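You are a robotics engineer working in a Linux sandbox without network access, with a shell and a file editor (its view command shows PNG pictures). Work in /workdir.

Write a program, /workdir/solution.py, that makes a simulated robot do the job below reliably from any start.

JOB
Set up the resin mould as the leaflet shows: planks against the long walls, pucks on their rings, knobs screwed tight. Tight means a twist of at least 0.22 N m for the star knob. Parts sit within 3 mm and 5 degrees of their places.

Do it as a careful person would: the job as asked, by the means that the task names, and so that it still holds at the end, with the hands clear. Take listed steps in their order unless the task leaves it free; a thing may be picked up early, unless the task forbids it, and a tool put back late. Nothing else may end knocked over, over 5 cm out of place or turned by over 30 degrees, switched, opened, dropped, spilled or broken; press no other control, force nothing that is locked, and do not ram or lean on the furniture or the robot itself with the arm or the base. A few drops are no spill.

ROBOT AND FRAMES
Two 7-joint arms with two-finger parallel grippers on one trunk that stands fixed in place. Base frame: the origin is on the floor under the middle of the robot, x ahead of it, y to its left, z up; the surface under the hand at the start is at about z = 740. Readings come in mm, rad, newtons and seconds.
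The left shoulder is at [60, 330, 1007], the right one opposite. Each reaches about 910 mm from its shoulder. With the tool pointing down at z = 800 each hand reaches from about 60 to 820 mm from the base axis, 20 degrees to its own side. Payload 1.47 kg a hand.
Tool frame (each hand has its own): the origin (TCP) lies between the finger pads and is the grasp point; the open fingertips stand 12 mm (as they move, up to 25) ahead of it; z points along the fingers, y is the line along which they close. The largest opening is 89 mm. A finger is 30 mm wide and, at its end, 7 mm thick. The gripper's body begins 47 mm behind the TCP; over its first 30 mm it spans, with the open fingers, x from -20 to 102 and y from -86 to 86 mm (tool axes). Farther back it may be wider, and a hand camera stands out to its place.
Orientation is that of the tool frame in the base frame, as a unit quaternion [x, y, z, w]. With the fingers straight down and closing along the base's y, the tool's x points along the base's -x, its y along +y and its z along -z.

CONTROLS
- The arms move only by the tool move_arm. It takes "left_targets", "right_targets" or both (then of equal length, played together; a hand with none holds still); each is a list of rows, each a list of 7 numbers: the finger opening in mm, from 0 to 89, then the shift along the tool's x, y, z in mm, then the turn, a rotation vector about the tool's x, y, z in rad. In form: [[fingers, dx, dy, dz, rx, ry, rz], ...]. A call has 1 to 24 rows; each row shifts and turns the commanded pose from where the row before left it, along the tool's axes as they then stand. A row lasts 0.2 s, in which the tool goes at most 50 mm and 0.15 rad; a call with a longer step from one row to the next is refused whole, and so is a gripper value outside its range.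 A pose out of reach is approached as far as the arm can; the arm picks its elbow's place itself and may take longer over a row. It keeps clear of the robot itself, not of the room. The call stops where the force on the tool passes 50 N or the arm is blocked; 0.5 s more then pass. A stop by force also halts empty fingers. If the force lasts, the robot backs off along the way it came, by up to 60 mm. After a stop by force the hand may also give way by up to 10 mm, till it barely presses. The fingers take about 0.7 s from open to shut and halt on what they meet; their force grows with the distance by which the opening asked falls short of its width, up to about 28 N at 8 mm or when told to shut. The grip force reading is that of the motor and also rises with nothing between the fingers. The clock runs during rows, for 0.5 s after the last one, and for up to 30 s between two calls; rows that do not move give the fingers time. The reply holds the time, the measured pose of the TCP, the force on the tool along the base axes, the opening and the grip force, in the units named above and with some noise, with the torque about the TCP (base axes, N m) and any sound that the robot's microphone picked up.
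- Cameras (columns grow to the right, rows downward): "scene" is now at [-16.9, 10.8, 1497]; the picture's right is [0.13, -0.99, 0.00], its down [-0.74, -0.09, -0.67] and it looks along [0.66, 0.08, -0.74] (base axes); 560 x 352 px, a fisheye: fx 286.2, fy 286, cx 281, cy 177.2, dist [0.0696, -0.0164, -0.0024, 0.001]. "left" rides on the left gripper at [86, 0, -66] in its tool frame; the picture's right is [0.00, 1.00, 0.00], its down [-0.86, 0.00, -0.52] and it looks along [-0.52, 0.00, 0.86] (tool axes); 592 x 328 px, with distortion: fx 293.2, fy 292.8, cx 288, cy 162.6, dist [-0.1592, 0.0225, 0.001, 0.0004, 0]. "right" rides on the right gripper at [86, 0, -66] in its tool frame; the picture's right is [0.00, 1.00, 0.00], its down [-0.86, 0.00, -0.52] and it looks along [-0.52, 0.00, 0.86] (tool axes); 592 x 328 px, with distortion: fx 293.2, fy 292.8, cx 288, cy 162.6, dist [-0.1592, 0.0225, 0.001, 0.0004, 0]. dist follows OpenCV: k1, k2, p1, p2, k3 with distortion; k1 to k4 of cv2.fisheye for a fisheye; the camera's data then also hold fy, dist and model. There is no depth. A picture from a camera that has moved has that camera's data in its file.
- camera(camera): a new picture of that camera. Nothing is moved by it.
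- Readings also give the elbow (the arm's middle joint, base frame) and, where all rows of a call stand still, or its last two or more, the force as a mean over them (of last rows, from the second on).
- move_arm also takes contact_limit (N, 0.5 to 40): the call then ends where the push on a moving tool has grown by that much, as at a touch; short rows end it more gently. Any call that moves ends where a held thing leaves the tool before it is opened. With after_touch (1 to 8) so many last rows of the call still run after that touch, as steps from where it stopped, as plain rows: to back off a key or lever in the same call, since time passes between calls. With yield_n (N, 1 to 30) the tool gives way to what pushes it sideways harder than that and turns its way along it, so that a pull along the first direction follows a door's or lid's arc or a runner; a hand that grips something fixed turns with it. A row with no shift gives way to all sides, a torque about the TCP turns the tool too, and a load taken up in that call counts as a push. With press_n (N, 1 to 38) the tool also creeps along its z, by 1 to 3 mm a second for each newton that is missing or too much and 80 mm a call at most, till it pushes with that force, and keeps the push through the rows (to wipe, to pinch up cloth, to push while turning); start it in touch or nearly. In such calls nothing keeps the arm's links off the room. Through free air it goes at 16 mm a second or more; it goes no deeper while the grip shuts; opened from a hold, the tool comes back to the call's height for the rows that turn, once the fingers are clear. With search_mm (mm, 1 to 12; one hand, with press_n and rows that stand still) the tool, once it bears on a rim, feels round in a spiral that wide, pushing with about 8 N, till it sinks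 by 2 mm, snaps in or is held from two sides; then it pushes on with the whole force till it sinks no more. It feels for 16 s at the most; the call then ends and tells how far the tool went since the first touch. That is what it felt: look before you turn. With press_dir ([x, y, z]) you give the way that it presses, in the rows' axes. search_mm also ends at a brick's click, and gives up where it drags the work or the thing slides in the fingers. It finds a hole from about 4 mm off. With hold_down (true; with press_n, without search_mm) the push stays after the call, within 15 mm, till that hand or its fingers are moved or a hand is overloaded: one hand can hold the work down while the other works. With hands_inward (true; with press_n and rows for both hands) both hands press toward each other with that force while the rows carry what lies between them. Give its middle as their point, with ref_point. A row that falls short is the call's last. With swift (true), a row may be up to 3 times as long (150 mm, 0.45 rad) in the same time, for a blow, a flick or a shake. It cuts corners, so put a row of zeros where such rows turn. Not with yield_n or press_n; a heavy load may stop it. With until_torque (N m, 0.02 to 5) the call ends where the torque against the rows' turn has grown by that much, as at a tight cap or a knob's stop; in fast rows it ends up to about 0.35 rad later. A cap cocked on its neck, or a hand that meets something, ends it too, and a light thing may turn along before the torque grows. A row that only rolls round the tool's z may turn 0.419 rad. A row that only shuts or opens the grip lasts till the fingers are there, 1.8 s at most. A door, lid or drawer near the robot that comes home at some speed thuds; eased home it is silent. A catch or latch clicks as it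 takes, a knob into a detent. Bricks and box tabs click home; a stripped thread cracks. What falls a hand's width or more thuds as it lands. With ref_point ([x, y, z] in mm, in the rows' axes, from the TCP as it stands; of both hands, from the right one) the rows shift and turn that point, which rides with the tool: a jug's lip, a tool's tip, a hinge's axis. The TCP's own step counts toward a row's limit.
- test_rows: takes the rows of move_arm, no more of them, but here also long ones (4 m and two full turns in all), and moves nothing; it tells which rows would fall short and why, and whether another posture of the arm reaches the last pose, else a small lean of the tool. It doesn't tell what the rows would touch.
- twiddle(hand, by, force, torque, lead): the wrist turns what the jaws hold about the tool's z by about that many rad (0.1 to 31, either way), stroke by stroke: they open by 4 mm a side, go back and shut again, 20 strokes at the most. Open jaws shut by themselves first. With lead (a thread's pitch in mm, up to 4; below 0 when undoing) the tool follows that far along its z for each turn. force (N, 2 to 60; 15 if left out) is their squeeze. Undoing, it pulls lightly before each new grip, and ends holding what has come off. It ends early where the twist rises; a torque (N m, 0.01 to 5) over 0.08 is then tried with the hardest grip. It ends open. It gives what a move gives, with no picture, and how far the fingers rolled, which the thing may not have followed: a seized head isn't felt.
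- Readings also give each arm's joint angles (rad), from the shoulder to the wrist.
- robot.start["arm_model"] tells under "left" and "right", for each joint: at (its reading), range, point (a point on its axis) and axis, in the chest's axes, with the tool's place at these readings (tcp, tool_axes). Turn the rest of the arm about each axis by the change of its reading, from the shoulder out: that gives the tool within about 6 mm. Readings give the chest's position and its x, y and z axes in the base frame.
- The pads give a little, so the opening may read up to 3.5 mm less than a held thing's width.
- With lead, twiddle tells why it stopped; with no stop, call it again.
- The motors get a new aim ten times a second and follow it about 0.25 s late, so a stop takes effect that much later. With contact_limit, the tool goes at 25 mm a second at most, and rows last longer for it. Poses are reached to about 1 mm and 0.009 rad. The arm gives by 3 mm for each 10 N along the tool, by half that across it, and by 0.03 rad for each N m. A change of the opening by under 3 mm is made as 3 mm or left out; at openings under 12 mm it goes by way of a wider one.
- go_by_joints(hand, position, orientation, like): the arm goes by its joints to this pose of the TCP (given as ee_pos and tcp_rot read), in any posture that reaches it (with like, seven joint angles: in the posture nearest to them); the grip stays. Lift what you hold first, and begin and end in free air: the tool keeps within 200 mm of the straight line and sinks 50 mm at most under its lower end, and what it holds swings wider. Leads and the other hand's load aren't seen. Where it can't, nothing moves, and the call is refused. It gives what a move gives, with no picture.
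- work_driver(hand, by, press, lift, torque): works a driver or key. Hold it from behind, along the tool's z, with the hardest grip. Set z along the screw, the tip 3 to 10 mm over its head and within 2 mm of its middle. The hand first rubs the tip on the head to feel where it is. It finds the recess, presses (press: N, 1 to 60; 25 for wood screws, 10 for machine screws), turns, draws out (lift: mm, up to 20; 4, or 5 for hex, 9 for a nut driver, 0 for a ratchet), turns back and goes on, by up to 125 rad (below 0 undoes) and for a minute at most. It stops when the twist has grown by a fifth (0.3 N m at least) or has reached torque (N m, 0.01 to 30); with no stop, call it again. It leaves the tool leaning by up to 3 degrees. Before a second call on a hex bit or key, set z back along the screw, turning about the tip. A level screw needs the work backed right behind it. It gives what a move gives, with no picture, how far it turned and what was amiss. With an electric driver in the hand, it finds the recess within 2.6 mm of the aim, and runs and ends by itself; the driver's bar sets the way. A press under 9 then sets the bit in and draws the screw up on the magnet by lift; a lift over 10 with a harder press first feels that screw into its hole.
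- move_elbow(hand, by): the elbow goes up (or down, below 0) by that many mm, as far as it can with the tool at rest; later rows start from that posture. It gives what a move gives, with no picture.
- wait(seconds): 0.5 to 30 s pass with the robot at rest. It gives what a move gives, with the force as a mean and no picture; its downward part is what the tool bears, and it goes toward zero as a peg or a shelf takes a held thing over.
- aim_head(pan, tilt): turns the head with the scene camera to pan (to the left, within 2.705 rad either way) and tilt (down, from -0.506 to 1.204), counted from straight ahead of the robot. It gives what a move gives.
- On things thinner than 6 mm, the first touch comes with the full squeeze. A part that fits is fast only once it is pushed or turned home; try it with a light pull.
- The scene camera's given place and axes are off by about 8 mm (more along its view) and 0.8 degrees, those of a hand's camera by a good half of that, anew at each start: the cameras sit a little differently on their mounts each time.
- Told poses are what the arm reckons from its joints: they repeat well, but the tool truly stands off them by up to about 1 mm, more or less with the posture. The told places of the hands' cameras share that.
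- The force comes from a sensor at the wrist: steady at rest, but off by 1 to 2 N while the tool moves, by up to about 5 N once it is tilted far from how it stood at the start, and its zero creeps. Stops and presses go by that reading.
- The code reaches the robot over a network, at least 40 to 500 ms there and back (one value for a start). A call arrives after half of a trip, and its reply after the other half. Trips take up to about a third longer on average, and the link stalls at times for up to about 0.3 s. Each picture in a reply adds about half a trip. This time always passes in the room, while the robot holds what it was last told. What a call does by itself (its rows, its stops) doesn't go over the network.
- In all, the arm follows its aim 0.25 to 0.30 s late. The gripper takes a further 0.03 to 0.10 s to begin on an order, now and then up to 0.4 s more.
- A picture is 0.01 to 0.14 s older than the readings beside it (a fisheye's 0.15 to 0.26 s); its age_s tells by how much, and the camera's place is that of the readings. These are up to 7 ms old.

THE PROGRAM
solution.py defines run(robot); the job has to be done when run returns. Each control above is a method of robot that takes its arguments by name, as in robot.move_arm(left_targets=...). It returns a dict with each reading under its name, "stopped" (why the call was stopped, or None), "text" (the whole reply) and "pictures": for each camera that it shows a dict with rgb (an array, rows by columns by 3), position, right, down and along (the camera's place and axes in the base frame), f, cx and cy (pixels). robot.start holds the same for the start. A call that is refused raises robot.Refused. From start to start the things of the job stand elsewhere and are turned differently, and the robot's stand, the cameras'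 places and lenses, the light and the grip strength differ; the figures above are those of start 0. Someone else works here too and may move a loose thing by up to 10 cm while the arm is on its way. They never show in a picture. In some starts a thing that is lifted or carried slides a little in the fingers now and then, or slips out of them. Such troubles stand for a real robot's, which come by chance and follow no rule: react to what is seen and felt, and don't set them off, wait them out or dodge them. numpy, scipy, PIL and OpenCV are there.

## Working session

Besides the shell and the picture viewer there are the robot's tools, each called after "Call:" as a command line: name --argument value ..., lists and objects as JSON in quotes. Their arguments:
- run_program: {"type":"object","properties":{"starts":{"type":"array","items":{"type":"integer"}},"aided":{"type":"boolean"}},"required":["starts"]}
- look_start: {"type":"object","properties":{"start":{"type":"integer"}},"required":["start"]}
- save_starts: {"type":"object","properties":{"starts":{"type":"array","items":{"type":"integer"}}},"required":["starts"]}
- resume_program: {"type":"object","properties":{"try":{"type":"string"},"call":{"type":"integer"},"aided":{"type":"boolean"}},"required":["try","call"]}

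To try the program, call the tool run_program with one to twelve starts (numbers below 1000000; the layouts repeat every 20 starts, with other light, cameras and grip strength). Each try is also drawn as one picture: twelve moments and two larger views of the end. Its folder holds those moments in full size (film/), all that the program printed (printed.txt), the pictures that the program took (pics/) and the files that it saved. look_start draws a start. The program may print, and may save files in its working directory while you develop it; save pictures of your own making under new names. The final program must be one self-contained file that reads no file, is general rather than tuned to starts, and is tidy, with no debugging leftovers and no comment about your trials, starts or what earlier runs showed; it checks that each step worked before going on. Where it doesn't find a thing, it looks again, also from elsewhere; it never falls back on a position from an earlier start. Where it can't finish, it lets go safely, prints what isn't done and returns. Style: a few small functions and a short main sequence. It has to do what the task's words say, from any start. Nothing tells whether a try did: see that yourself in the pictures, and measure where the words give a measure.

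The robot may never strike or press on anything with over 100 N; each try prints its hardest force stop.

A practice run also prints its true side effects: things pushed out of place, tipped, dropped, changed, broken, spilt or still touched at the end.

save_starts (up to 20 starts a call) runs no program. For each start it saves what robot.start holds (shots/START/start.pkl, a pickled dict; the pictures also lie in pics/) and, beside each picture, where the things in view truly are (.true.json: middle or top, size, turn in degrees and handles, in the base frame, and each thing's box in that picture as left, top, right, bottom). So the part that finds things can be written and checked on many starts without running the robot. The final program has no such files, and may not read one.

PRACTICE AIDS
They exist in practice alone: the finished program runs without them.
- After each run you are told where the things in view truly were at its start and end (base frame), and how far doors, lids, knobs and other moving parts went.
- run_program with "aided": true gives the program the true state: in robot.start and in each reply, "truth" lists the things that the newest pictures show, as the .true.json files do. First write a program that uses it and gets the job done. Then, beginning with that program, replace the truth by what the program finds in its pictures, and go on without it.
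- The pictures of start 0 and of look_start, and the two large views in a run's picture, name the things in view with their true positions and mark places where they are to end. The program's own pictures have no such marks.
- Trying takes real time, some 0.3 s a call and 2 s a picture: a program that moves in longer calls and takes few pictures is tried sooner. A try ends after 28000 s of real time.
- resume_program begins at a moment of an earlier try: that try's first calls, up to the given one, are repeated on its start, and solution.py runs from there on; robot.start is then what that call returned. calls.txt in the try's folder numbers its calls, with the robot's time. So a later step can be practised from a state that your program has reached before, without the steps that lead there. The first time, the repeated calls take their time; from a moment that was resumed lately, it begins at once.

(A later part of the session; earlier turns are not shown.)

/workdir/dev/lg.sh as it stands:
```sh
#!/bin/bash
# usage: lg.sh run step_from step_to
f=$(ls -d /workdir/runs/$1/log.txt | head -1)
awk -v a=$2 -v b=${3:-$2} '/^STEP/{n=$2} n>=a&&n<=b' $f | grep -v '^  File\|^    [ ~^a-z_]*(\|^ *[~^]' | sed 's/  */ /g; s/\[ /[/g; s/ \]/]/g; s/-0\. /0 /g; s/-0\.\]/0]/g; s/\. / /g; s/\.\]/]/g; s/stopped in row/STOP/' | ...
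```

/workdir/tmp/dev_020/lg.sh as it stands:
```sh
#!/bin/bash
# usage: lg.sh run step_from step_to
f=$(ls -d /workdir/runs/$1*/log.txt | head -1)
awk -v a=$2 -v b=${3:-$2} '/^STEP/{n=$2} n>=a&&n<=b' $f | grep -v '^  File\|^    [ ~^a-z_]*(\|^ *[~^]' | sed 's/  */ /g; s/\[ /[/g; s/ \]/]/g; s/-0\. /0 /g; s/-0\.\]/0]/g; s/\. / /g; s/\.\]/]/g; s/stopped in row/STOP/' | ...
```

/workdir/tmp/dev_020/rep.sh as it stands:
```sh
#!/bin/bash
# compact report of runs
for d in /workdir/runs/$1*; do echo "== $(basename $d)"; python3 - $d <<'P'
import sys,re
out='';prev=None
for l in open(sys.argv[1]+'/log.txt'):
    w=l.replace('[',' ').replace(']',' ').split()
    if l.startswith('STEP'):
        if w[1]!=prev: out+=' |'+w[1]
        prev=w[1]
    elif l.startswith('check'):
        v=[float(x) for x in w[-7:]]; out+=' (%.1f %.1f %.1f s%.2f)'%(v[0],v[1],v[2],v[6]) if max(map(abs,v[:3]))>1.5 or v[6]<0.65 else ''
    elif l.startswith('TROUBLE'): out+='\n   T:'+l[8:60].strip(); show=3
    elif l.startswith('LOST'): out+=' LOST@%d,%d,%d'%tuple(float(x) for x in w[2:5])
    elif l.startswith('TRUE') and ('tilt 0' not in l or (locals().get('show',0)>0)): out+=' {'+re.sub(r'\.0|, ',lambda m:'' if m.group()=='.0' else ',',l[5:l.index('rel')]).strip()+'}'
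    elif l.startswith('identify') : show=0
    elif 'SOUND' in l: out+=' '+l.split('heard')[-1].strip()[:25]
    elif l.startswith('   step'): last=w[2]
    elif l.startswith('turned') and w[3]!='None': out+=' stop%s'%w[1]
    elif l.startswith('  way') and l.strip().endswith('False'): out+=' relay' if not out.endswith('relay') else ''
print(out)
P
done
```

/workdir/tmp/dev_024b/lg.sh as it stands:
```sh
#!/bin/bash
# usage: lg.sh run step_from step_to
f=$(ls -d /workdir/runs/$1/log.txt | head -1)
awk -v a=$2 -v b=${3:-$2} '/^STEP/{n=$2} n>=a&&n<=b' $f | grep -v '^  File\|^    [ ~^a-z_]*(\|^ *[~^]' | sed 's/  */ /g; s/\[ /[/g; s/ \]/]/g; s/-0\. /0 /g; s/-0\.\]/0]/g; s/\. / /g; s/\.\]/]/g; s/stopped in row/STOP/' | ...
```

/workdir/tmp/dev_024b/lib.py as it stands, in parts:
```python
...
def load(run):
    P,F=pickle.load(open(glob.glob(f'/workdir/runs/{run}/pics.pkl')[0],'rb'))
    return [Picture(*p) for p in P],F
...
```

Call:
run_program --starts '[40,41,42,43,44,45,46,47,48,49]' --aided true

```text
start 40: the program ran to its end; ended at 835 s after 415 calls; force stops 0; side effects: none; picture: runs/025_start40/film.png
truly, at the start (base frame, mm): long mould wall middle [492.0, 212.0, 761.0], turned -6.0 degrees; short mould wall middle [484.0, -340.0, 761.0], turned -5.0 degrees; clamp bar middle [459.0, -201.0, 747.0], turned -6.0 degrees; long mould wall middle [457.0, 262.0, 761.0], turned 6.0 degrees; short mould wall middle [418.0, -451.0, 761.0], turned -101.0 degrees; clamp bar middle [452.0, -270.0, 747.0], turned -2.0 degrees; pale oak plank middle [605.0, 335.0, 750.0], turned 0.0 degrees; dark oak plank middle [440.0, 456.0, 750.0], turned -174.0 degrees; bow tie middle [563.0, -433.0, 748.0], turned 77.0 degrees; pressure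 puck middle [303.0, 200.0, 748.0], turned -90.0 degrees; pressure puck middle [295.0, 117.0, 748.0], turned 100.0 degrees; pressure puck middle [303.0, 64.0, 748.0], turned -99.0 degrees; pressure puck middle [296.0, 2.0, 748.0], turned -95.0 degrees; star knob middle [295.0, -64.0, 750.0], turned -96.0 degrees; star knob middle [276.0, -124.0, 750.0], turned -176.0 degrees; star knob middle [261.0, -195.0, 750.0], turned -56.0 degrees
truly, at the end (base frame, mm): long mould wall middle [415.0, 14.0, 773.0], turned -96.0 degrees; short mould wall middle [504.0, 132.0, 773.0], turned -6.0 degrees; clamp bar middle [459.0, -201.0, 747.0], turned -6.0 degrees; long mould wall middle [567.0, -1.0, 773.0], turned 84.0 degrees; short mould wall middle [478.0, -119.0, 773.0], turned -6.0 degrees; clamp bar middle [474.0, -84.0, 801.0], turned -5.0 degrees; pale oak plank middle [447.0, 12.0, 768.0], turned -96.0 degrees; dark oak plank middle [535.0, 3.0, 768.0], turned 84.0 degrees; bow tie middle [492.0, 8.0, 778.0], turned 84.0 degrees; pressure puck middle [447.0, 80.0, 786.0], turned -163.0 degrees; pressure puck middle [534.0, -66.0, 786.0], turned 30.0 degrees; pressure puck middle [548.0, 70.0, 786.0], turned -159.0 degrees; pressure puck middle [434.0, -56.0, 786.0], turned -155.0 degrees; star knob middle [295.0, -64.0, 750.0], turned -96.0 degrees; star knob middle [276.0, -124.0, 750.0], turned -176.0 degrees; star knob middle [261.0, -195.0, 750.0], turned -56.0 degrees
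12 staged drop of the clamp bar
12 no way to take the clamp bar to its place
12 no way to take the clamp bar to its place
12 no way to take the clamp bar to its place
12 no way to take the clamp bar to its place
12 no way to take the clamp bar to its place
12 no way to take the clamp bar to its place
Stopped: no way to take the clamp bar to its place. Not done: clamp bar, clamp bar, star knob, star knob, star knob, star knob, tightening the star knobs.
calls 415 time 834.1

start 41: the program ran to its end; ended at 724 s after 335 calls; force stops 0; side effects: none; picture: runs/025_start41/film.png
truly, at the start (base frame, mm): long mould wall middle [642.0, 162.0, 761.0], turned -6.0 degrees; short mould wall middle [570.0, -406.0, 761.0], turned 6.0 degrees; clamp bar middle [609.0, -252.0, 747.0], turned -6.0 degrees; long mould wall middle [726.0, 231.0, 761.0], turned -2.0 degrees; short mould wall middle [700.0, -432.0, 761.0], turned -82.0 degrees; clamp bar middle [631.0, -319.0, 747.0], turned -4.0 degrees; pale oak plank middle [645.0, 284.0, 750.0], turned 0.0 degrees; dark oak plank middle [641.0, 429.0, 750.0], turned -33.0 degrees; bow tie middle [548.0, -475.0, 748.0], turned 87.0 degrees; pressure puck middle [452.0, 121.0, 748.0], turned -105.0 degrees; pressure puck middle [440.0, 65.0, 748.0], turned -37.0 degrees; pressure puck middle [435.0, 1.0, 748.0], turned -88.0 degrees; pressure puck middle [461.0, -106.0, 748.0], turned -88.0 degrees; star knob middle [466.0, -163.0, 750.0], turned -90.0 degrees; star knob middle [404.0, -188.0, 750.0], turned -135.0 degrees; star knob middle [435.0, -272.0, 750.0], turned -133.0 degrees
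truly, at the end (base frame, mm): long mould wall middle [717.0, -53.0, 773.0], turned 84.0 degrees; short mould wall middle [628.0, -170.0, 773.0], turned -6.0 degrees; clamp bar middle [609.0, -252.0, 747.0], turned -6.0 degrees; long mould wall middle [565.0, -37.0, 773.0], turned -96.0 degrees; short mould wall middle [653.0, 81.0, 773.0], turned -6.0 degrees; clamp bar middle [631.0, -319.0, 747.0], turned -4.0 degrees; pale oak plank middle [597.0, -40.0, 768.0], turned -96.0 degrees; dark oak plank middle [685.0, -50.0, 768.0], turned 84.0 degrees; bow tie middle [641.0, -45.0, 778.0], turned 84.0 degrees; pressure puck middle [653.0, 38.0, 766.0], turned -170.0 degrees; pressure puck middle [440.0, 65.0, 748.0], turned -37.0 degrees; pressure puck middle [435.0, 1.0, 748.0], turned -88.0 degrees; pressure puck middle [461.0, -106.0, 748.0], turned -88.0 degrees; star knob middle [466.0, -163.0, 750.0], turned -90.0 degrees; star knob middle [404.0, -188.0, 750.0], turned -135.0 degrees; star knob middle [435.0, -272.0, 750.0], turned -133.0 degrees
8 staged drop of the puck
8 no way to take the puck to its place
8 no way to take the puck to its place
8 no way to take the puck to its place
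8 no way to take the puck to its place
8 no way to take the puck to its place
8 no way to take the puck to its place
Stopped: no way to take the puck to its place. Not done: puck, puck, puck, puck, clamp bar, clamp bar, star knob, star knob, star knob, star knob, tightening the star knobs.
calls 335 time 723.8

start 42: the program ran to its end; ended at 1164 s after 612 calls; force stops 0; side effects: none; picture: runs/025_start42/film.png
truly, at the start (base frame, mm): long mould wall middle [692.0, 262.0, 761.0], turned -6.0 degrees; short mould wall middle [717.0, -284.0, 761.0], turned 7.0 degrees; clamp bar middle [715.0, -162.0, 747.0], turned 1.0 degrees; long mould wall middle [712.0, 331.0, 761.0], turned -4.0 degrees; short mould wall middle [689.0, -411.0, 761.0], turned -38.0 degrees; clamp bar middle [652.0, -236.0, 747.0], turned 0.0 degrees; pale oak plank middle [736.0, 408.0, 750.0], turned -6.0 degrees; dark oak plank middle [770.0, 534.0, 750.0], turned -10.0 degrees; bow tie middle [497.0, -296.0, 748.0], turned -90.0 degrees; pressure puck middle [505.0, 232.0, 748.0], turned -112.0 degrees; pressure puck middle [521.0, 172.0, 748.0], turned -92.0 degrees; pressure puck middle [508.0, 118.0, 748.0], turned -92.0 degrees; pressure puck middle [493.0, 66.0, 748.0], turned 159.0 degrees; star knob middle [517.0, -1.0, 750.0], turned -95.0 degrees; star knob middle [466.0, -85.0, 750.0], turned -77.0 degrees; star knob middle [514.0, -153.0, 750.0], turned -39.0 degrees
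truly, at the end (base frame, mm): long mould wall middle [767.0, 48.0, 773.0], turned 84.0 degrees; short mould wall middle [705.0, 181.0, 773.0], turned -6.0 degrees; clamp bar middle [496.0, 201.0, 753.0], turned 89.0 degrees; long mould wall middle [616.0, 63.0, 773.0], turned -96.0 degrees; short mould wall middle [679.0, -70.0, 773.0], turned -6.0 degrees; clamp bar middle [591.0, 171.0, 788.0], turned 126.0 degrees; pale oak plank middle [648.0, 60.0, 768.0], turned -96.0 degrees; dark oak plank middle [735.0, 51.0, 768.0], turned 84.0 degrees; bow tie middle [692.0, 55.0, 778.0], turned -96.0 degrees; pressure puck middle [748.0, 119.0, 786.0], turned 165.0 degrees; pressure puck middle [735.0, -17.0, 786.0], turned -1.0 degrees; pressure puck middle [635.0, -6.0, 786.0], turned 164.0 degrees; star knob middle [517.0, -1.0, 750.0], turned -95.0 degrees; star knob middle [466.0, -85.0, 750.0], turned -77.0 degrees; star knob middle [514.0, -153.0, 750.0], turned -39.0 degrees; star knob middle [449.0, -172.0, 750.0], turned 107.0 degrees
7 the fingers missed the bow tie
12 staged drop of the clamp bar
12 the fingers met something on their way to the clamp bar
12 the fingers met something on their way to the clamp bar
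12 the fingers met something on their way to the clamp bar
12 the fingers met something on their way to the clamp bar
12 the fingers met something on their way to the clamp bar
12 the fingers met something on their way to the clamp bar
Stopped: the fingers met something on their way to the clamp bar. Not done: clamp bar, clamp bar, star knob, star knob, star knob, star knob, tightening the star knobs.
calls 612 time 1163.6

start 43: the program ran to its end; ended at 1610 s after 824 calls; force stops 0; side effects: none; picture: runs/025_start43/film.png
truly, at the start (base frame, mm): long mould wall middle [642.0, 212.0, 761.0], turned -6.0 degrees; short mould wall middle [592.0, -345.0, 761.0], turned 0.0 degrees; clamp bar middle [604.0, -208.0, 747.0], turned 0.0 degrees; long mould wall middle [674.0, 301.0, 761.0], turned 2.0 degrees; short mould wall middle [635.0, -380.0, 761.0], turned -6.0 degrees; clamp bar middle [671.0, -259.0, 747.0], turned 3.0 degrees; pale oak plank middle [773.0, 354.0, 750.0], turned 1.0 degrees; dark oak plank middle [697.0, 453.0, 750.0], turned -177.0 degrees; bow tie middle [643.0, -451.0, 748.0], turned 12.0 degrees; pressure puck middle [470.0, 177.0, 748.0], turned -92.0 degrees; pressure puck middle [470.0, 130.0, 748.0], turned -93.0 degrees; pressure puck middle [406.0, 91.0, 748.0], turned -33.0 degrees; pressure puck middle [433.0, 34.0, 748.0], turned -159.0 degrees; star knob middle [448.0, -27.0, 750.0], turned 117.0 degrees; star knob middle [464.0, -94.0, 750.0], turned -73.0 degrees; star knob middle [433.0, -209.0, 750.0], turned -32.0 degrees
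truly, at the end (base frame, mm): long mould wall middle [562.0, 13.0, 773.0], turned -96.0 degrees; short mould wall middle [652.0, 131.0, 773.0], turned 174.0 degrees; clamp bar middle [646.0, 72.0, 802.0], turned 174.0 degrees; long mould wall middle [714.0, -3.0, 773.0], turned 84.0 degrees; short mould wall middle [625.0, -120.0, 773.0], turned -6.0 degrees; clamp bar middle [631.0, -62.0, 802.0], turned -6.0 degrees; pale oak plank middle [595.0, 10.0, 768.0], turned -96.0 degrees; dark oak plank middle [681.0, 0.0, 768.0], turned 84.0 degrees; bow tie middle [638.0, 5.0, 778.0], turned 84.0 degrees; pressure puck middle [581.0, -57.0, 786.0], turned -91.0 degrees; pressure puck middle [680.0, -67.0, 786.0], turned 145.0 degrees; star knob middle [526.0, -51.0, 820.0], turned -26.0 degrees; star knob middle [541.0, 84.0, 820.0], turned 94.0 degrees; star knob middle [749.0, 61.0, 819.0], turned 94.0 degrees; star knob middle [735.0, -74.0, 819.0], turned 75.0 degrees
1 the long wall slipped out
7 the fingers missed the bow tie
12 staged drop of the clamp bar
calls 824 time 1609.2

start 44: the program ran to its end; ended at 827 s after 413 calls; force stops 0; side effects: none; picture: runs/025_start44/film.png
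truly, at the start (base frame, mm): long mould wall middle [592.0, 162.0, 761.0], turned -6.0 degrees; short mould wall middle [551.0, -380.0, 761.0], turned 5.0 degrees; clamp bar middle [550.0, -255.0, 747.0], turned -4.0 degrees; long mould wall middle [637.0, 200.0, 761.0], turned 1.0 degrees; short mould wall middle [501.0, -529.0, 761.0], turned -16.0 degrees; clamp bar middle [559.0, -326.0, 747.0], turned 1.0 degrees; pale oak plank middle [541.0, 275.0, 750.0], turned -4.0 degrees; dark oak plank middle [610.0, 409.0, 750.0], turned -16.0 degrees; bow tie middle [408.0, -444.0, 748.0], turned -141.0 degrees; pressure puck middle [412.0, 137.0, 748.0], turned -76.0 degrees; pressure puck middle [411.0, 81.0, 748.0], turned -79.0 degrees; pressure puck middle [392.0, 7.0, 748.0], turned 161.0 degrees; pressure puck middle [388.0, -45.0, 748.0], turned 14.0 degrees; star knob middle [389.0, -106.0, 750.0], turned -93.0 degrees; star knob middle [359.0, -177.0, 750.0], turned -79.0 degrees; star knob middle [381.0, -276.0, 750.0], turned -58.0 degrees
truly, at the end (base frame, mm): long mould wall middle [515.0, -36.0, 773.0], turned -96.0 degrees; short mould wall middle [578.0, -169.0, 773.0], turned -6.0 degrees; clamp bar middle [550.0, -255.0, 747.0], turned -4.0 degrees; long mould wall middle [667.0, -51.0, 773.0], turned 84.0 degrees; short mould wall middle [604.0, 82.0, 773.0], turned 174.0 degrees; clamp bar middle [559.0, -326.0, 747.0], turned 1.0 degrees; pale oak plank middle [548.0, -39.0, 768.0], turned -96.0 degrees; dark oak plank middle [635.0, -49.0, 768.0], turned 84.0 degrees; bow tie middle [591.0, -44.0, 778.0], turned -96.0 degrees; pressure puck middle [412.0, 137.0, 748.0], turned -76.0 degrees; pressure puck middle [615.0, -100.0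, 786.0], turned -132.0 degrees; pressure puck middle [603.0, 13.0, 772.0], turned -98.0 degrees; pressure puck middle [647.0, 19.0, 786.0], turned 56.0 degrees; star knob middle [389.0, -106.0, 750.0], turned -93.0 degrees; star knob middle [359.0, -177.0, 750.0], turned -79.0 degrees; star knob middle [381.0, -276.0, 750.0], turned -58.0 degrees
6 the left hand was stopped on its way
6 the pale plank slipped out
8 staged drop of the puck
9 staged drop of the puck
9 no way to take the puck to its place
9 no way to take the puck to its place
9 no way to take the puck to its place
9 no way to take the puck to its place
9 no way to take the puck to its place
9 no way to take the puck to its place
Stopped: no way to take the puck to its place. Not done: puck, puck, puck, clamp bar, clamp bar, star knob, star knob, star knob, star knob, tightening the star knobs.
calls 413 time 826.3

start 45: the program ran to its end; ended at 550 s after 282 calls; force stops 0; side effects: none; picture: runs/025_start45/film.png
truly, at the start (base frame, mm): long mould wall middle [545.0, 115.0, 761.0], turned 2.0 degrees; short mould wall middle [585.0, -474.0, 761.0], turned -8.0 degrees; clamp bar middle [525.0, -310.0, 747.0], turned 0.0 degrees; long mould wall middle [528.0, 162.0, 761.0], turned -1.0 degrees; short mould wall middle [577.0, -554.0, 761.0], turned 145.0 degrees; clamp bar middle [493.0, -366.0, 747.0], turned -2.0 degrees; pale oak plank middle [489.0, 227.0, 750.0], turned -5.0 degrees; dark oak plank middle [558.0, 380.0, 750.0], turned -14.0 degrees; bow tie middle [350.0, -474.0, 748.0], turned 165.0 degrees; pressure puck middle [351.0, 103.0, 748.0], turned -103.0 degrees; pressure puck middle [337.0, 39.0, 748.0], turned 18.0 degrees; pressure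 puck middle [369.0, -53.0, 748.0], turned 62.0 degrees; pressure puck middle [315.0, -121.0, 748.0], turned 34.0 degrees; star knob middle [373.0, -170.0, 750.0], turned -87.0 degrees; star knob middle [331.0, -233.0, 750.0], turned 99.0 degrees; star knob middle [352.0, -293.0, 750.0], turned -72.0 degrees
truly, at the end (base frame, mm): long mould wall middle [617.0, -102.0, 773.0], turned 84.0 degrees; short mould wall middle [529.0, -219.0, 773.0], turned -6.0 degrees; clamp bar middle [525.0, -310.0, 747.0], turned 0.0 degrees; long mould wall middle [465.0, -86.0, 773.0], turned -96.0 degrees; short mould wall middle [554.0, 32.0, 773.0], turned 174.0 degrees; clamp bar middle [493.0, -366.0, 747.0], turned -2.0 degrees; pale oak plank middle [513.0, -45.0, 790.0], turned -88.0 degrees; dark oak plank middle [584.0, -98.0, 768.0], turned 84.0 degrees; bow tie middle [350.0, -474.0, 748.0], turned 165.0 degrees; pressure puck middle [351.0, 103.0, 748.0], turned -103.0 degrees; pressure puck middle [337.0, 39.0, 748.0], turned 18.0 degrees; pressure puck middle [369.0, -53.0, 748.0], turned 62.0 degrees; pressure puck middle [315.0, -121.0, 748.0], turned 34.0 degrees; star knob middle [373.0, -170.0, 750.0], turned -87.0 degrees; star knob middle [331.0, -233.0, 750.0], turned 99.0 degrees; star knob middle [352.0, -293.0, 750.0], turned -72.0 degrees
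5 staged drop of the dark plank
6 staged drop of the pale plank
6 no way to take the pale plank to its place
6 no way to take the pale plank to its place
6 no way to take the pale plank to its place
6 no way to take the pale plank to its place
6 no way to take the pale plank to its place
6 no way to take the pale plank to its place
Stopped: no way to take the pale plank to its place. Not done: pale plank, bow tie, puck, puck, puck, puck, clamp bar, clamp bar, star knob, star knob, star knob, star knob, tightening the star knobs.
calls 282 time 549.8

start 46: the program ran to its end; ended at 1616 s after 941 calls; force stops 0; side effects: mould knob on the floor; picture: runs/025_start46/film.png
truly, at the start (base frame, mm): long mould wall middle [523.0, 71.0, 761.0], turned -1.0 degrees; short mould wall middle [479.0, -512.0, 761.0], turned -1.0 degrees; clamp bar middle [464.0, -346.0, 747.0], turned 1.0 degrees; long mould wall middle [485.0, 139.0, 761.0], turned 2.0 degrees; short mould wall middle [408.0, -607.0, 761.0], turned -63.0 degrees; clamp bar middle [470.0, -409.0, 747.0], turned -4.0 degrees; pale oak plank middle [464.0, 195.0, 750.0], turned 2.0 degrees; dark oak plank middle [514.0, 309.0, 750.0], turned -13.0 degrees; bow tie middle [526.0, -621.0, 748.0], turned 110.0 degrees; pressure puck middle [296.0, 57.0, 748.0], turned -94.0 degrees; pressure puck middle [307.0, -35.0, 748.0], turned -91.0 degrees; pressure puck middle [317.0, -124.0, 748.0], turned -126.0 degrees; pressure puck middle [321.0, -237.0, 748.0], turned -84.0 degrees; star knob middle [261.0, -251.0, 750.0], turned -11.0 degrees; star knob middle [289.0, -326.0, 750.0], turned -151.0 degrees; star knob middle [275.0, -390.0, 750.0], turned -18.0 degrees
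truly, at the end (base frame, mm): long mould wall middle [563.0, -154.0, 773.0], turned 82.0 degrees; short mould wall middle [471.0, -269.0, 773.0], turned -8.0 degrees; clamp bar middle [478.0, -211.0, 802.0], turned -8.0 degrees; long mould wall middle [412.0, -134.0, 773.0], turned -98.0 degrees; short mould wall middle [503.0, -19.0, 773.0], turned -8.0 degrees; clamp bar middle [497.0, -77.0, 802.0], turned -8.0 degrees; pale oak plank middle [443.0, -139.0, 768.0], turned -98.0 degrees; dark oak plank middle [531.0, -150.0, 768.0], turned 82.0 degrees; bow tie middle [487.0, -145.0, 778.0], turned 83.0 degrees; pressure puck middle [546.0, -83.0, 786.0], turned -13.0 degrees; pressure puck middle [528.0, -218.0, 786.0], turned -125.0 degrees; pressure puck middle [446.0, -71.0, 786.0], turned -58.0 degrees; pressure puck middle [428.0, -206.0, 786.0], turned -84.0 degrees; star knob middle [-273.0, -654.0, 16.0], turned 44.0 degrees; star knob middle [600.0, -90.0, 819.0], turned 72.0 degrees; star knob middle [582.0, -225.0, 819.0], turned -87.0 degrees
5 staged drop of the dark plank
7 staged drop of the bow tie
7 the fingers met something on their way to the bow tie
8 staged drop of the puck
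9 staged drop of the puck
10 staged drop of the puck
12 staged drop of the clamp bar
12 the fingers met something on their way to the clamp bar
14 staged drop of the star knob
15 the fingers missed the star knob
15 the fingers missed the star knob
15 the star knob doesn't sit in its place
15 the star knob is stuck
15 the star knob is stuck
15 the star knob is stuck
15 the star knob is stuck
Stopped: the star knob is stuck. Not done: star knob, star knob, star knob, tightening the star knobs.
calls 941 time 1615.5

start 47: the program ran to its end; ended at 1111 s after 534 calls; force stops 0; side effects: none; picture: runs/025_start47/film.png
truly, at the start (base frame, mm): long mould wall middle [492.0, 62.0, 761.0], turned -6.0 degrees; short mould wall middle [508.0, -473.0, 761.0], turned -13.0 degrees; clamp bar middle [444.0, -358.0, 747.0], turned 2.0 degrees; long mould wall middle [523.0, 122.0, 761.0], turned -4.0 degrees; short mould wall middle [447.0, -587.0, 761.0], turned 76.0 degrees; clamp bar middle [501.0, -404.0, 747.0], turned 0.0 degrees; pale oak plank middle [488.0, 185.0, 750.0], turned -1.0 degrees; dark oak plank middle [575.0, 325.0, 750.0], turned -168.0 degrees; bow tie middle [296.0, -496.0, 748.0], turned 52.0 degrees; pressure puck middle [314.0, 47.0, 748.0], turned -119.0 degrees; pressure puck middle [319.0, -89.0, 748.0], turned -102.0 degrees; pressure puck middle [318.0, -35.0, 748.0], turned 69.0 degrees; pressure puck middle [284.0, -140.0, 748.0], turned -115.0 degrees; star knob middle [277.0, -219.0, 750.0], turned -125.0 degrees; star knob middle [293.0, -286.0, 750.0], turned -76.0 degrees; star knob middle [281.0, -349.0, 750.0], turned -56.0 degrees
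truly, at the end (base frame, mm): long mould wall middle [415.0, -136.0, 773.0], turned -96.0 degrees; short mould wall middle [478.0, -269.0, 773.0], turned -6.0 degrees; clamp bar middle [444.0, -358.0, 747.0], turned 2.0 degrees; long mould wall middle [567.0, -152.0, 773.0], turned -96.0 degrees; short mould wall middle [504.0, -18.0, 773.0], turned 174.0 degrees; clamp bar middle [501.0, -404.0, 747.0], turned 0.0 degrees; pale oak plank middle [448.0, -139.0, 768.0], turned -96.0 degrees; dark oak plank middle [535.0, -148.0, 768.0], turned 84.0 degrees; bow tie middle [492.0, -144.0, 778.0], turned 84.0 degrees; pressure puck middle [548.0, -80.0, 786.0], turned -176.0 degrees; pressure puck middle [454.0, -184.0, 786.0], turned -134.0 degrees; pressure puck middle [366.0, -39.0, 748.0], turned 75.0 degrees; pressure puck middle [284.0, -140.0, 748.0], turned -115.0 degrees; star knob middle [277.0, -219.0, 750.0], turned -125.0 degrees; star knob middle [293.0, -286.0, 750.0], turned -76.0 degrees; star knob middle [281.0, -349.0, 750.0], turned -56.0 degrees
1 staged drop of the long wall
1 the long wall slipped out
3 staged drop of the short wall
8 staged drop of the puck
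9 staged drop of the puck
9 no way to take the puck to its place
9 no way to take the puck to its place
9 no way to take the puck to its place
9 no way to take the puck to its place
9 no way to take the puck to its place
9 no way to take the puck to its place
Stopped: no way to take the puck to its place. Not done: puck, puck, puck, clamp bar, clamp bar, star knob, star knob, star knob, star knob, tightening the star knobs.
calls 534 time 1110.4

start 48: the program ran to its end; ended at 948 s after 529 calls; force stops 0; side effects: none; picture: runs/025_start48/film.png
truly, at the start (base frame, mm): long mould wall middle [592.0, 162.0, 761.0], turned -6.0 degrees; short mould wall middle [643.0, -381.0, 761.0], turned 3.0 degrees; clamp bar middle [542.0, -249.0, 747.0], turned 1.0 degrees; long mould wall middle [597.0, 212.0, 761.0], turned -6.0 degrees; short mould wall middle [569.0, -491.0, 761.0], turned 89.0 degrees; clamp bar middle [609.0, -322.0, 747.0], turned -8.0 degrees; pale oak plank middle [640.0, 285.0, 750.0], turned -2.0 degrees; dark oak plank middle [612.0, 414.0, 750.0], turned 160.0 degrees; bow tie middle [451.0, -427.0, 748.0], turned 89.0 degrees; pressure puck middle [417.0, 163.0, 748.0], turned -80.0 degrees; pressure puck middle [396.0, 82.0, 748.0], turned -79.0 degrees; pressure puck middle [409.0, 20.0, 748.0], turned -111.0 degrees; pressure puck middle [415.0, -77.0, 748.0], turned -101.0 degrees; star knob middle [350.0, -88.0, 750.0], turned 82.0 degrees; star knob middle [416.0, -132.0, 750.0], turned -112.0 degrees; star knob middle [377.0, -218.0, 750.0], turned -35.0 degrees
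truly, at the end (base frame, mm): long mould wall middle [667.0, -53.0, 773.0], turned 84.0 degrees; short mould wall middle [578.0, -170.0, 773.0], turned -6.0 degrees; clamp bar middle [542.0, -249.0, 747.0], turned 1.0 degrees; long mould wall middle [515.0, -36.0, 773.0], turned -96.0 degrees; short mould wall middle [604.0, 81.0, 773.0], turned 174.0 degrees; clamp bar middle [640.0, -226.0, 758.0], turned -5.0 degrees; pale oak plank middle [547.0, -41.0, 768.0], turned -96.0 degrees; dark oak plank middle [635.0, -50.0, 768.0], turned 84.0 degrees; bow tie middle [592.0, -46.0, 778.0], turned 84.0 degrees; pressure puck middle [533.0, -108.0, 786.0], turned -133.0 degrees; pressure puck middle [633.0, -118.0, 786.0], turned -136.0 degrees; pressure puck middle [647.0, 17.0, 786.0], turned -78.0 degrees; pressure puck middle [548.0, 28.0, 786.0], turned -60.0 degrees; star knob middle [350.0, -88.0, 750.0], turned 82.0 degrees; star knob middle [416.0, -132.0, 750.0], turned -112.0 degrees; star knob middle [377.0, -218.0, 750.0], turned -35.0 degrees
7 the fingers missed the bow tie
12 staged drop of the clamp bar
12 the fingers met something on their way to the clamp bar
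12 the fingers met something on their way to the clamp bar
12 the fingers met something on their way to the clamp bar
12 the fingers met something on their way to the clamp bar
12 the fingers met something on their way to the clamp bar
12 the fingers met something on their way to the clamp bar
Stopped: the fingers met something on their way to the clamp bar. Not done: clamp bar, clamp bar, star knob, star knob, star knob, star knob, tightening the star knobs.
calls 529 time 948.0

start 49: the program ran to its end; ended at 796 s after 384 calls; force stops 0; side effects: none; picture: runs/025_start49/film.png
truly, at the start (base frame, mm): long mould wall middle [642.0, 212.0, 761.0], turned -6.0 degrees; short mould wall middle [621.0, -331.0, 761.0], turned 1.0 degrees; clamp bar middle [609.0, -201.0, 747.0], turned -6.0 degrees; long mould wall middle [660.0, 267.0, 761.0], turned -3.0 degrees; short mould wall middle [792.0, -383.0, 761.0], turned -85.0 degrees; clamp bar middle [623.0, -271.0, 747.0], turned 4.0 degrees; pale oak plank middle [654.0, 329.0, 750.0], turned -6.0 degrees; dark oak plank middle [598.0, 446.0, 750.0], turned -21.0 degrees; bow tie middle [437.0, -428.0, 748.0], turned -41.0 degrees; pressure puck middle [460.0, 183.0, 748.0], turned -103.0 degrees; pressure puck middle [453.0, 119.0, 748.0], turned -85.0 degrees; pressure puck middle [454.0, 59.0, 748.0], turned 133.0 degrees; pressure puck middle [448.0, 2.0, 748.0], turned -90.0 degrees; star knob middle [442.0, -61.0, 750.0], turned -116.0 degrees; star knob middle [461.0, -131.0, 750.0], turned -74.0 degrees; star knob middle [426.0, -192.0, 750.0], turned -5.0 degrees
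truly, at the end (base frame, mm): long mould wall middle [566.0, 15.0, 773.0], turned -96.0 degrees; short mould wall middle [628.0, -119.0, 773.0], turned -6.0 degrees; clamp bar middle [609.0, -201.0, 747.0], turned -6.0 degrees; long mould wall middle [717.0, -1.0, 773.0], turned 84.0 degrees; short mould wall middle [655.0, 132.0, 773.0], turned -6.0 degrees; clamp bar middle [623.0, -271.0, 747.0], turned 4.0 degrees; pale oak plank middle [598.0, 11.0, 768.0], turned -96.0 degrees; dark oak plank middle [686.0, 3.0, 768.0], turned 84.0 degrees; bow tie middle [642.0, 7.0, 778.0], turned -96.0 degrees; pressure puck middle [698.0, 70.0, 786.0], turned -125.0 degrees; pressure puck middle [453.0, 119.0, 748.0], turned -85.0 degrees; pressure puck middle [454.0, 59.0, 748.0], turned 133.0 degrees; pressure puck middle [650.0, -68.0, 772.0], turned -73.0 degrees; star knob middle [442.0, -61.0, 750.0], turned -116.0 degrees; star knob middle [461.0, -131.0, 750.0], turned -74.0 degrees; star knob middle [426.0, -192.0, 750.0], turned -5.0 degrees
8 staged drop of the puck
8 no way to take the puck to its place
9 staged drop of the puck
9 no way to take the puck to its place
9 no way to take the puck to its place
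9 no way to take the puck to its place
9 no way to take the puck to its place
9 no way to take the puck to its place
9 no way to take the puck to its place
Stopped: no way to take the puck to its place. Not done: puck, puck, puck, clamp bar, clamp bar, star knob, star knob, star knob, star knob, tightening the star knobs.
calls 384 time 796.0
```

```bash
cd /workdir; dev/rep.sh 025 | uniq | cut -c1-330
```

```text
== 025_start40
 |1 |2 |3 (0.2 0.0 1.7 s0.69) |4 |5 |6 |7 |8 |9 |10 |11 |12 LOST@30,-9,124
   T:staged drop of the clamp bar <recover> {clamp bar [474,-84,801] -5 tilt 1}
   T:no way to take the clamp bar to its place <recover>
   T:no way to take the clamp bar to its place
== 025_start41
 |1 |2 |3 |4 |5 |6 |7 |8 LOST@47,66,127
   T:staged drop of the puck <recover> {pressure puck [653,38,766] -170 tilt 0}
   T:no way to take the puck to its place <recover>
   T:no way to take the puck to its place
== 025_start42
 |1 relay |2 |3 relay |4 |5 relay |6 {long mould wall [770,48,774] 84 tilt 11} |7 relay
   T:the fingers missed the bow tie <recover> relay |8 |9 |10 (0.0 -0.0 0.2 s0.62) |11 |12 relay LOST@-25,73,126
   T:staged drop of the clamp bar <recover> {clamp bar [590,170,788] 128 tilt 25} relay
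   T:the fingers met something on their way to the clamp <recover> {clamp bar [496,201,753] 90 tilt 30} relay
   T:the fingers met something on their way to the clamp <recover> relay
   T:the fingers met something on their way to the clamp <recover> {star knob [449,-172,750] 107 tilt 0} relay
   T:the fingers met something on their way to the clamp <recover> relay
   T:the fingers met something on their way to the clamp
== 025_start43
 |1
   T:the long wall slipped out <recover> {long mould wall [642,216,761] -6 tilt 0} |2 |3 relay (0.4 0.1 2.1 s0.85) |4 |5 |6 |7
   T:the fingers missed the bow tie <recover> {bow tie [709,-484,748] 16 tilt 0} |8 |9 |10 |11 |12 LOST@-14,-26,124
   T:staged drop of the clamp bar <recover> {clamp bar [631,-68,798] 101 tilt 3} |13 |14 (-0.7 -0.1 0.1 s0.55) |15 (1.0 -0.2 0.1 s0.44) |16 |17
== 025_start44
 |1 |2 |3 (-0.1 0.1 2.3 s0.81) |4 |5 |6 : thud']
   T:the left hand was stopped on its way <recover> {pale oak plank [538,201,750] -26 tilt 0}
   T:the pale plank slipped out <recover> <put_aside> {pale oak plank [533,185,750] -21 tilt 0} |7 |8 LOST@-58,52,124
   T:staged drop of the puck <recover> {pressure puck [603,13,772] -98 tilt 90} |9 LOST@50,-68,125
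   T:staged drop of the puck <recover> {pressure puck [615,-100,786] -132 tilt 0}
   T:no way to take the puck to its place <recover>
   T:no way to take the puck to its place
== 025_start45
 |1 |2 |3 |4 |5 LOST@26,0,123
   T:staged drop of the dark plank <recover> {dark oak plank [568,-32,793] 70 tilt 12} |6 LOST@-25,1,122
   T:staged drop of the pale plank <recover> {pale oak plank [513,-45,790] -88 tilt 11}
   T:no way to take the pale plank to its place <recover>
   T:no way to take the pale plank to its place
== 025_start46
 |1 |2 |3 |4 |5 LOST@28,0,122
   T:staged drop of the dark plank <recover> {dark oak plank [519,-85,792] 74 tilt 12} |6 |7 : thud'] LOST@21,-118,125
   T:staged drop of the bow tie <recover> {bow tie [506,-336,762] 96 tilt 0}
   T:the fingers met something on their way to the bow ti <recover> |8 LOST@-37,106,124
   T:staged drop of the puck <recover> {pressure puck [339,-6,748] -116 tilt 0} |9 LOST@-41,-9,123
   T:staged drop of the puck <recover> {pressure puck [390,-102,766] -117 tilt 0} |10 : thud'] LOST@-137,23,124
   T:staged drop of the puck <recover> {pressure puck [303,-130,748] -120 tilt 0} |11 |12 LOST@37,-117,123
   T:staged drop of the clamp bar <recover> {clamp bar [463,-342,747] 3 tilt 0} {clamp bar [478,-327,763] -14 tilt 4}
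   T:the fingers met something on their way to the clamp <recover> |13 |14 : thud'] : thud, thud'] LOST@-155,-88,132
   T:staged drop of the star knob <recover> {star knob [-273,-654,16] 44 tilt 90} {star knob [239,-481,750] -169 tilt 0} |15
   T:the fingers missed the star knob <recover> {flat wax tin [633,741,750] -96 tilt 0}
   T:the fingers missed the star knob <recover> <drag> (2.0 -1.2 -0.0 s0.29) (1.2 0.8 -0.0 s0.22) (-0.4 -1.5 -0.0 s0.25)
   T:the star knob doesn't sit in its place <recover> {star knob [586,-223,819] -87 tilt 0}
   T:the star knob is stuck <recover> {short mould wall [473,-269,773] -7 tilt 0}
   T:the star knob is stuck <recover> {long mould wall [563,-154,773] 83 tilt 0} {clamp bar [479,-211,802] -8 tilt 0} {pressure puck [529,-218,786] -125 tilt 0} {pressure puck [429,-206,786] -84 tilt 0}
   T:the star knob is stuck <recover> {star knob [582,-225,819] -87 tilt 0}
   T:the star knob is stuck
== 025_start47
 |1 LOST@57,66,136
   T:staged drop of the long wall <recover> {long mould wall [550,-46,792] 47 tilt 6}
   T:the long wall slipped out <recover> {long mould wall [546,-54,764] 36 tilt 90} <stand_up> <put_aside> |2 {long mould wall [566,-151,773] -96 tilt 180} |3 : thud'] LOST@45,-213,134
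   T:staged drop of the short wall <recover> {short mould wall [513,-455,746] -13 tilt 90} (0.6 0.0 1.9 s0.82) |4 <drag> relay <stand_up> <put_aside> |5 (-1.7 -0.9 0.3 s0.71) |6 |7 |8 : thud'] LOST@-83,81,123
   T:staged drop of the puck <recover> {pressure puck [366,-39,748] 75 tilt 0} |9 LOST@18,-52,123
   T:staged drop of the puck <recover> {pressure puck [454,-184,786] -134 tilt 0}
   T:no way to take the puck to its place <recover>
   T:no way to take the puck to its place
== 025_start48
 |1 |2 |3 |4 |5 |6 |7
   T:the fingers missed the bow tie <recover> {bow tie [550,-409,748] 86 tilt 0} |8 |9 |10 |11 |12 LOST@53,-83,125
   T:staged drop of the clamp bar <recover> {clamp bar [603,-224,763] -1 tilt 174}
   T:the fingers met something on their way to the clamp <recover>
   T:the fingers met something on their way to the clamp <recover> {clamp bar [607,-225,763] -1 tilt 174} <drag>
   T:the fingers met something on their way to the clamp <recover> {clamp bar [622,-225,763] -2 tilt 170}
   T:the fingers met something on their way to the clamp <recover> <drag>
   T:the fingers met something on their way to the clamp <recover> {clamp bar [638,-227,763] -2 tilt 171}
   T:the fingers met something on their way to the clamp {clamp bar [640,-226,758] -5 tilt 152}
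== 025_start49
 |1 |2 |3 |4 |5 |6 {long mould wall [720,-1,774] 84 tilt 10} |7 |8 LOST@48,68,127
   T:staged drop of the puck <recover> {pressure puck [682,77,786] -172 tilt 0}
   T:no way to take the puck to its place <recover> |9 LOST@-11,-58,125
   T:staged drop of the puck <recover> {pressure puck [650,-68,772] -73 tilt 90}
   T:no way to take the puck to its place <recover>
   T:no way to take the puck to its place
```

```bash
cd /workdir; python3 - <<'EOF'
import pickle,glob
for r in sorted(glob.glob('runs/02[2-5]*/truth.pkl')):
    T=pickle.load(open(r,'rb')); o=[]
    for n,L in T:
        for t in L:
            if 'wall' in t['name'] and 1<t['tilt']<30 and t['centre'][2]>770: o.append('%d:%s%d'%(n,t['name'][0],t['tilt']))
    if o: print(r,len(T),' '.join(o))
EOF
dev/lg.sh 025_start49 5 6 | head -70
```

```text
runs/024_start22/truth.pkl 105 19:l8
runs/024_start29/truth.pkl 91 17:l8
runs/024_start35/truth.pkl 85 17:l4
runs/025_start42/truth.pkl 114 19:l8 44:l11 45:l11 46:l11 47:l11 48:l11 49:l9 50:l9 51:l9 52:l9 53:l9 54:l9 55:l9 56:l9 57:l9 58:l9 59:l9
runs/025_start43/truth.pkl 117 23:l8
runs/025_start44/truth.pkl 81 17:l8
runs/025_start47/truth.pkl 99 17:l6 18:l6 19:l6 20:l6 21:l6 22:l6
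runs/025_start49/truth.pkl 77 17:l8 38:l10 39:l10 40:l10 41:l10 42:l10
STEP 5 dark plank [44 0] call 167 base [641.7 6.5 -6]
 168 r 16 [-244.7 -555.2 260 -29 0 0] err [-1.6 -0.1 -1.4 -0.2 0 0.1] F [0 -0.3 -0.6] T [4 1 0] w 17.9 
TRUE short mould wall [629.0, -118.0, 773.0] -6.0 tilt 0 rel [0 -125 33]
 way left cost 19.4 grasp [0 0 25.2 0 0 0] goal [27 0 18 90 0 0] slack 54 28 64.8 True
 171 l 10 [-15.1 407.5 122.2 -14 0 0] err [-0.4 -2.5 -0.9 -0.3 -0.2 -0.2] F [-0.4 0.1 0.4] T [-4 -6 1] w 64.4 
 174 l 2 [-87.9 425.6 122.2 -14 0 0] err [1 0.5 -0.1 -0.1 0.2 0] F [-0.4 0.2 0.1] T [-3 -5 2] w 64.4 
 refine 36 pale plank [-20.3 322.7 0 0.1] moved [-0.8 1.4 1] 0.84
 refine 36 dark plank [-88.6 433.6 0 -14.9] moved [-2.6 7.6 -0.9] 0.85
 way left cost 18.1 grasp [2.8 0 27.4 180 -10 0] goal [27 0 18 90 0 0] slack 30 44 64.8 True
 177 l 24 [-85.9 432.9 124.4 165.1 -10 0] err [-0.4 -0.3 1.2 0 -0.1 -0.1] F [-0.3 0 0.2] T [1 -3 1] w 64.4 
 178 l 2 [-85.9 432.9 58.4 165.1 -10 0] err [0.3 -0.3 1 0 -0.1 -0.1] F [-0.1 0.2 0.6] T [-2 -1 2] w 64.4 
 179 l 7 [-85.9 432.9 27.4 165.1 -10 0] err [-1.1 -0.4 -1 0 -0.1 0] F [0 -0.1 0.1] T [3 1 1] w 64.4 
 180 l 1 [-87 432.5 26.4 165.1 -10.1 0] err [0.4 0.5 0.4 0 0.2 0.3] F [-0.1 -0.3 0.8] T [5 17 6] w 52.0 
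 181 l 5 [-86.6 433.1 123.8 165.1 -10 0] err [-0.4 -0.5 -0.2 0 0 0] F [-0.3 0.1 -1.6] T [1 -1 0] w 52.0 
 183 l 35 [27 2.1 123.8 -90 -10 0] err [-1.1 0.7 -0.7 -0.1 0.1 0.4] F [-0.2 0.2 -1] T [-2 -3 0] w 52.0 
 align 37 dark plank [1.6 -0.7 0 0.2 0.1 0] 0.66 
 align 37 dark plank [1.5 -0.8 3.8 0.1 0.6 0.2] 0.66 
 base 37 [1.6 1.6 0.2] 0.79 0.79 True
 186 l 2 [26.3 3.5 90 -90.2 -7.9 0] err [0 0.3 0.2 -0.1 -0.1 -0.3] F [-0.1 0 -1.4] T [0 -1 0] w 52.0 
 187 l 5 [26.3 3.5 79 -90.2 -7.9 0] err [-0.4 -0.9 -0.3 -0.1 0.3 -0.2] F [-0.2 0 -1.4] T [-1 -2 0] w 52.0 
 188 l 3 [26.3 -1.5 79 -90.2 -7.9 0] err [-0.2 0.1 1 -0.2 -0.2 0.4] F [0.1 0.3 -1.3] T [-4 1 1] w 52.0 
 189 l 4 [26.3 -0.5 74.8 -90.2 -9.9 0] err [0.5 -0.2 -0.5 0.3 0.2 0] F [0 0.2 -1.5] T [-3 0 1] w 52.0 
 190 l 1 [26.3 0.5 74.8 -90.2 -9.9 0] err [-0.9 -0.2 0.1 -0.1 -0.4 -0.5] F [-0.2 0.1 -1.4] T [-1 -4 3] w 52.0 
 191 l 6 [26.3 0.5 52.8 -90.2 -9.9 0] err [0.4 1.1 0.3 0.1 0.2 0.4] F [0.4 -0.3 -1] T [5 6 0] w 52.0 
 192 l 9 [26.7 1.6 53.1 -90.1 -9.6 0.4] err [1 -1.3 -8.2 0.1 -0.3 0.2] F [-0.8 1.3 5.1] T [-6 13 2] w 52.0 
 193 l 1 [27.7 0.3 44.9 -90 -10 0.6] err [-0.1 0.1 0 0 0.1 -0.1] F [-0.2 0.2 -0.1] T [-3 -1 1] w 58.9 
 194 l 4 [26.3 0.5 123.8 -90.2 -9.9 0] err [-0.8 0 -4.4 -0.1 0.3 -0.3] F [-0.4 0.1 0] T [-3 -5 2] w 58.9 [0 1 0.8 1.1 -0.5 1.2 -1]
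 195 l 2 [-8.5 0 133.8 -90 0 0] err [0.9 1.1 0.7 0.2 0 0.2] F [0 -0.1 0.1] T [1 0 1] w 0.0 
 196 l 4 [-8.5 0 68.8 -90 0 0] err [-0.8 -0.7 -0.7 -0.4 0.1 -0.1] F [-0.4 0 0.4] T [-1 -4 1] w 0.0 
 197 l 6 [-8.5 0 54.8 -90 0 0] err [-0.6 -0.7 0.4 0.2 0 0] F [-0.2 0.1 0] T [-4 -2 1] w 0.0 
 198 l 9 [12.3 0 54.8 -90 0 0] err [-1.1 0.1 0.3 0.1 0 -0.2] F [-4.7 1.7 1.1] T [-4 4 -1] w 0.0 
 199 l 1 [8 0 54.8 -90 0 0] err [1.9 0.6 0.1 0.2 0 0] F [0 -0.1 0.3] T [1 -1 1] w 0.0 
 200 l 4 [8 0 133.8 -90 0 0] err [-0.6 -0.5 -0.2 -0.2 0 0.2] F [0 0.4 0.2] T [-6 0 1] w 0.0 
 base 38 [-0.1 -0.4 0.1] 0.78 0.78 True
 align 38 dark plank [-1.1 -0.6 0.1 -0.2 0 0] 0.69 
check dark plank [-1.1 -0.6 0.1 -0.2 0 0] 0.69
STEP 6 pale plank [-44 0] call 202 base [643.4 7.5 -5.7]
 203 l 18 [-353.2 479.6 260 40.7 0 0] err [-1.3 -0.3 -1.7 0.2 0.1 -0.2] F [-0.1 0.2 0] T [-4 -1 1] w 0.0 
TRUE long mould wall [720.0, -1.0, 774.0] 84.0 tilt 10 rel [77 -1 34]
TRUE dark oak plank [685.0, 2.0, 768.0] 84.0 tilt 0 rel [42 -1 28]
 way left cost 14.4 grasp [0 0 25.2 0 0 0] goal [-27 0 18 -90 0 0] slack 65 77 64.4 True
 206 l 8 [-149.5 322.9 122.2 -1.2 0 0] err [0.4 1.4 0.1 -0.1 0.1 0] F [-0.2 -0.1 0.1] T [0 -2 2] w 63.9 
 209 l 4 [-19.5 320.2 122.2 -1.2 0 0] err [0 -0.3 0.3 0.2 -0.1 0] F [0 0.5 0.6] T [-10 0 2] w 63.9 
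 refine 41 pale plank [-20.7 321.7 0 -0.3] moved [-1.2 1.5 0.9] 0.87
 way left cost 13.2 grasp [0 0 25.2 0 0 0] goal [-27 0 18 -90 0 0] slack 65 77 64.4 True
 212 l 1 [-20.7 321.7 122.2 -0.3 0 0] err [0.7 -1.4 -0.8 -0.3 -0.2 0] F [-0.2 0.2 0.2] T [-4 -3 2] w 63.9 
 213 l 2 [-20.7 321.7 56.2 -0.3 0 0] err [0 -0.2 1.2 0.2 0.1 -0.1] F [-0.2 0.1 0.8] T [-2 -4 2] w 63.9 
 214 l 7 [-20.7 321.7 25.2 -0.3 0 0] err [-0.2 0.4 -0.3 0.2 0.1 -0.1] F [-0.1 0 0] T [-2 -1 1] w 63.9 
 215 l 1 [-20.8 322.1 24.9 -0.1 0.1 -0.1] err [-0.4 0.5 -0.8 -0.1 0 0.5] F [0.1 0.2 0.2] T [-2 11 2] w 52.0 
 216 l 5 [-21.3 321.7 121.1 -0.3 0.1 0] err [0.3 0.1 -0.1 0.1 0 -0.1] F [0 -0.1 -1.7] T [2 1 1] w 52.0 
 217 l 12 [-27 0.6 121.1 -90 0.1 0] err [-0.9 0 0.2 0.1 0 0.2] F [-0.4 -0.2 -1.2] T [0 -5 2] w 52.0 
 align 42 pale plank [-1 0.4 -0.1 0.2 0 -0.1] 0.7 
 align 42 pale plank [-0.3 0.6 4.3 0.1 0.4 0] 0.79 
 base 42 [0.2 0.5 0.2] 0.71 0.71 True
 220 l 2 [-27.5 2.7 87.4 -90.2 2.2 0.1] err [0.5 -0.9 -0.4 -0.4 -0.2 -0.2] F [-0.5 0 -1.5] T [-2 -6 1] w 52.0 
 221 l 5 [-27.5 2.7 76.4 -90.2 2.2 0.1] err [0.2 0.2 0.5 0.2 0.3 -0.2] F [0.1 0.4 -1.5] T [-7 2 2] w 52.0 
 222 l 4 [-27.5 -2.3 76.4 -90.2 2.2 0.1] err [-0.6 0.6 0.2 0.3 -0.2 0.3] F [-0.2 0.2 -1.4] T [-3 -3 1] w 52.0 
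 223 l 4 [-27.5 -1.4 72.2 -90.2 0.2 0.1] err [0.9 -0.1 -0.1 -0.2 0.2 0] F [-0.1 0.1 -1.3] T [-1 -2 2] w 52.0 
 224 l 1 [-27.5 -0.4 72.2 -90.2 0.2 0.1] err [-0.5 0.4 0.1 0.2 -0.2 0.1] F [0.1 0.4 -1.3] T [-4 1 2] w 52.0 
 225 l 6 [-27.5 -0.4 50.2 -90.2 0.2 0.1] err [-0.1 -0.4 -0.8 0.1 0.1 0] F [-0.1 0.4 -1.5] T [-3 0 1] w 52.0 
 226 l 9 [-27.6 -0.8 49.4 -90.1 0.2 0.1] err [0.9 -0.1 -7.2 0 -0.1 0.3] F [-0.2 2 5] T [11 6 5] w 52.0 
 227 l 1 [-26.6 -0.9 42.2 -90.1 0.1 0.4] err [-0.1 0 -0.1 0 0 0] F [0 -0.3 0.1] T [4 3 3] w 58.4 
 228 l 4 [-27.5 -0.4 121.2 -90.2 0.2 0.1] err [-0.9 -0.1 -2.6 -0.4 -0.1 -0.4] F [0.2 0 -0.3] T [-1 3 1] w 58.4 
 229 l 1 [8.5 0 133.8 -90 0 0] err [0.7 0.1 0 0.2 0.2 0.2] F [-0.1 0.2 -0.2] T [-3 -1 1] w 0.0 
 230 l 4 [8.5 0 68.8 -90 0 0] err [-0.6 -0.8 -0.9 0.1 0.2 -0.1] F [-0.3 -0.1 0.2] T [1 -2 2] w 0.0 
 231 l 6 [8.5 0 54.8 -90 0 0] err [0.3 0.5 0.4 0.1 -0.2 -0.2] F [0 0.1 -0.1] T [-2 0 1] w 0.0 
 232 l 9 [-12.3 0 54.8 -90 0 0] err [0.4 -0.5 -0.1 -0.1 -0.2 0] F [0.7 -0.1 -0.2] T [-2 3 1] w 0.0 
 233 l 1 [-8 0 54.8 -90 0 0] err [-0.3 -0.3 -0.4 -0.4 0.2 -0.1] F [-0.4 0.1 0.3] T [-3 -7 1] w 0.0 
 234 l 4 [-8 0 133.8 -90 0 0] err [-0.2 1 -0.7 0.1 0 0.3] F [-0.2 0.7 -0.5] T [-9 -2 2] w 0.0 
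 base 43 [-0.1 0 -0.1] 0.74 0.74 True
```

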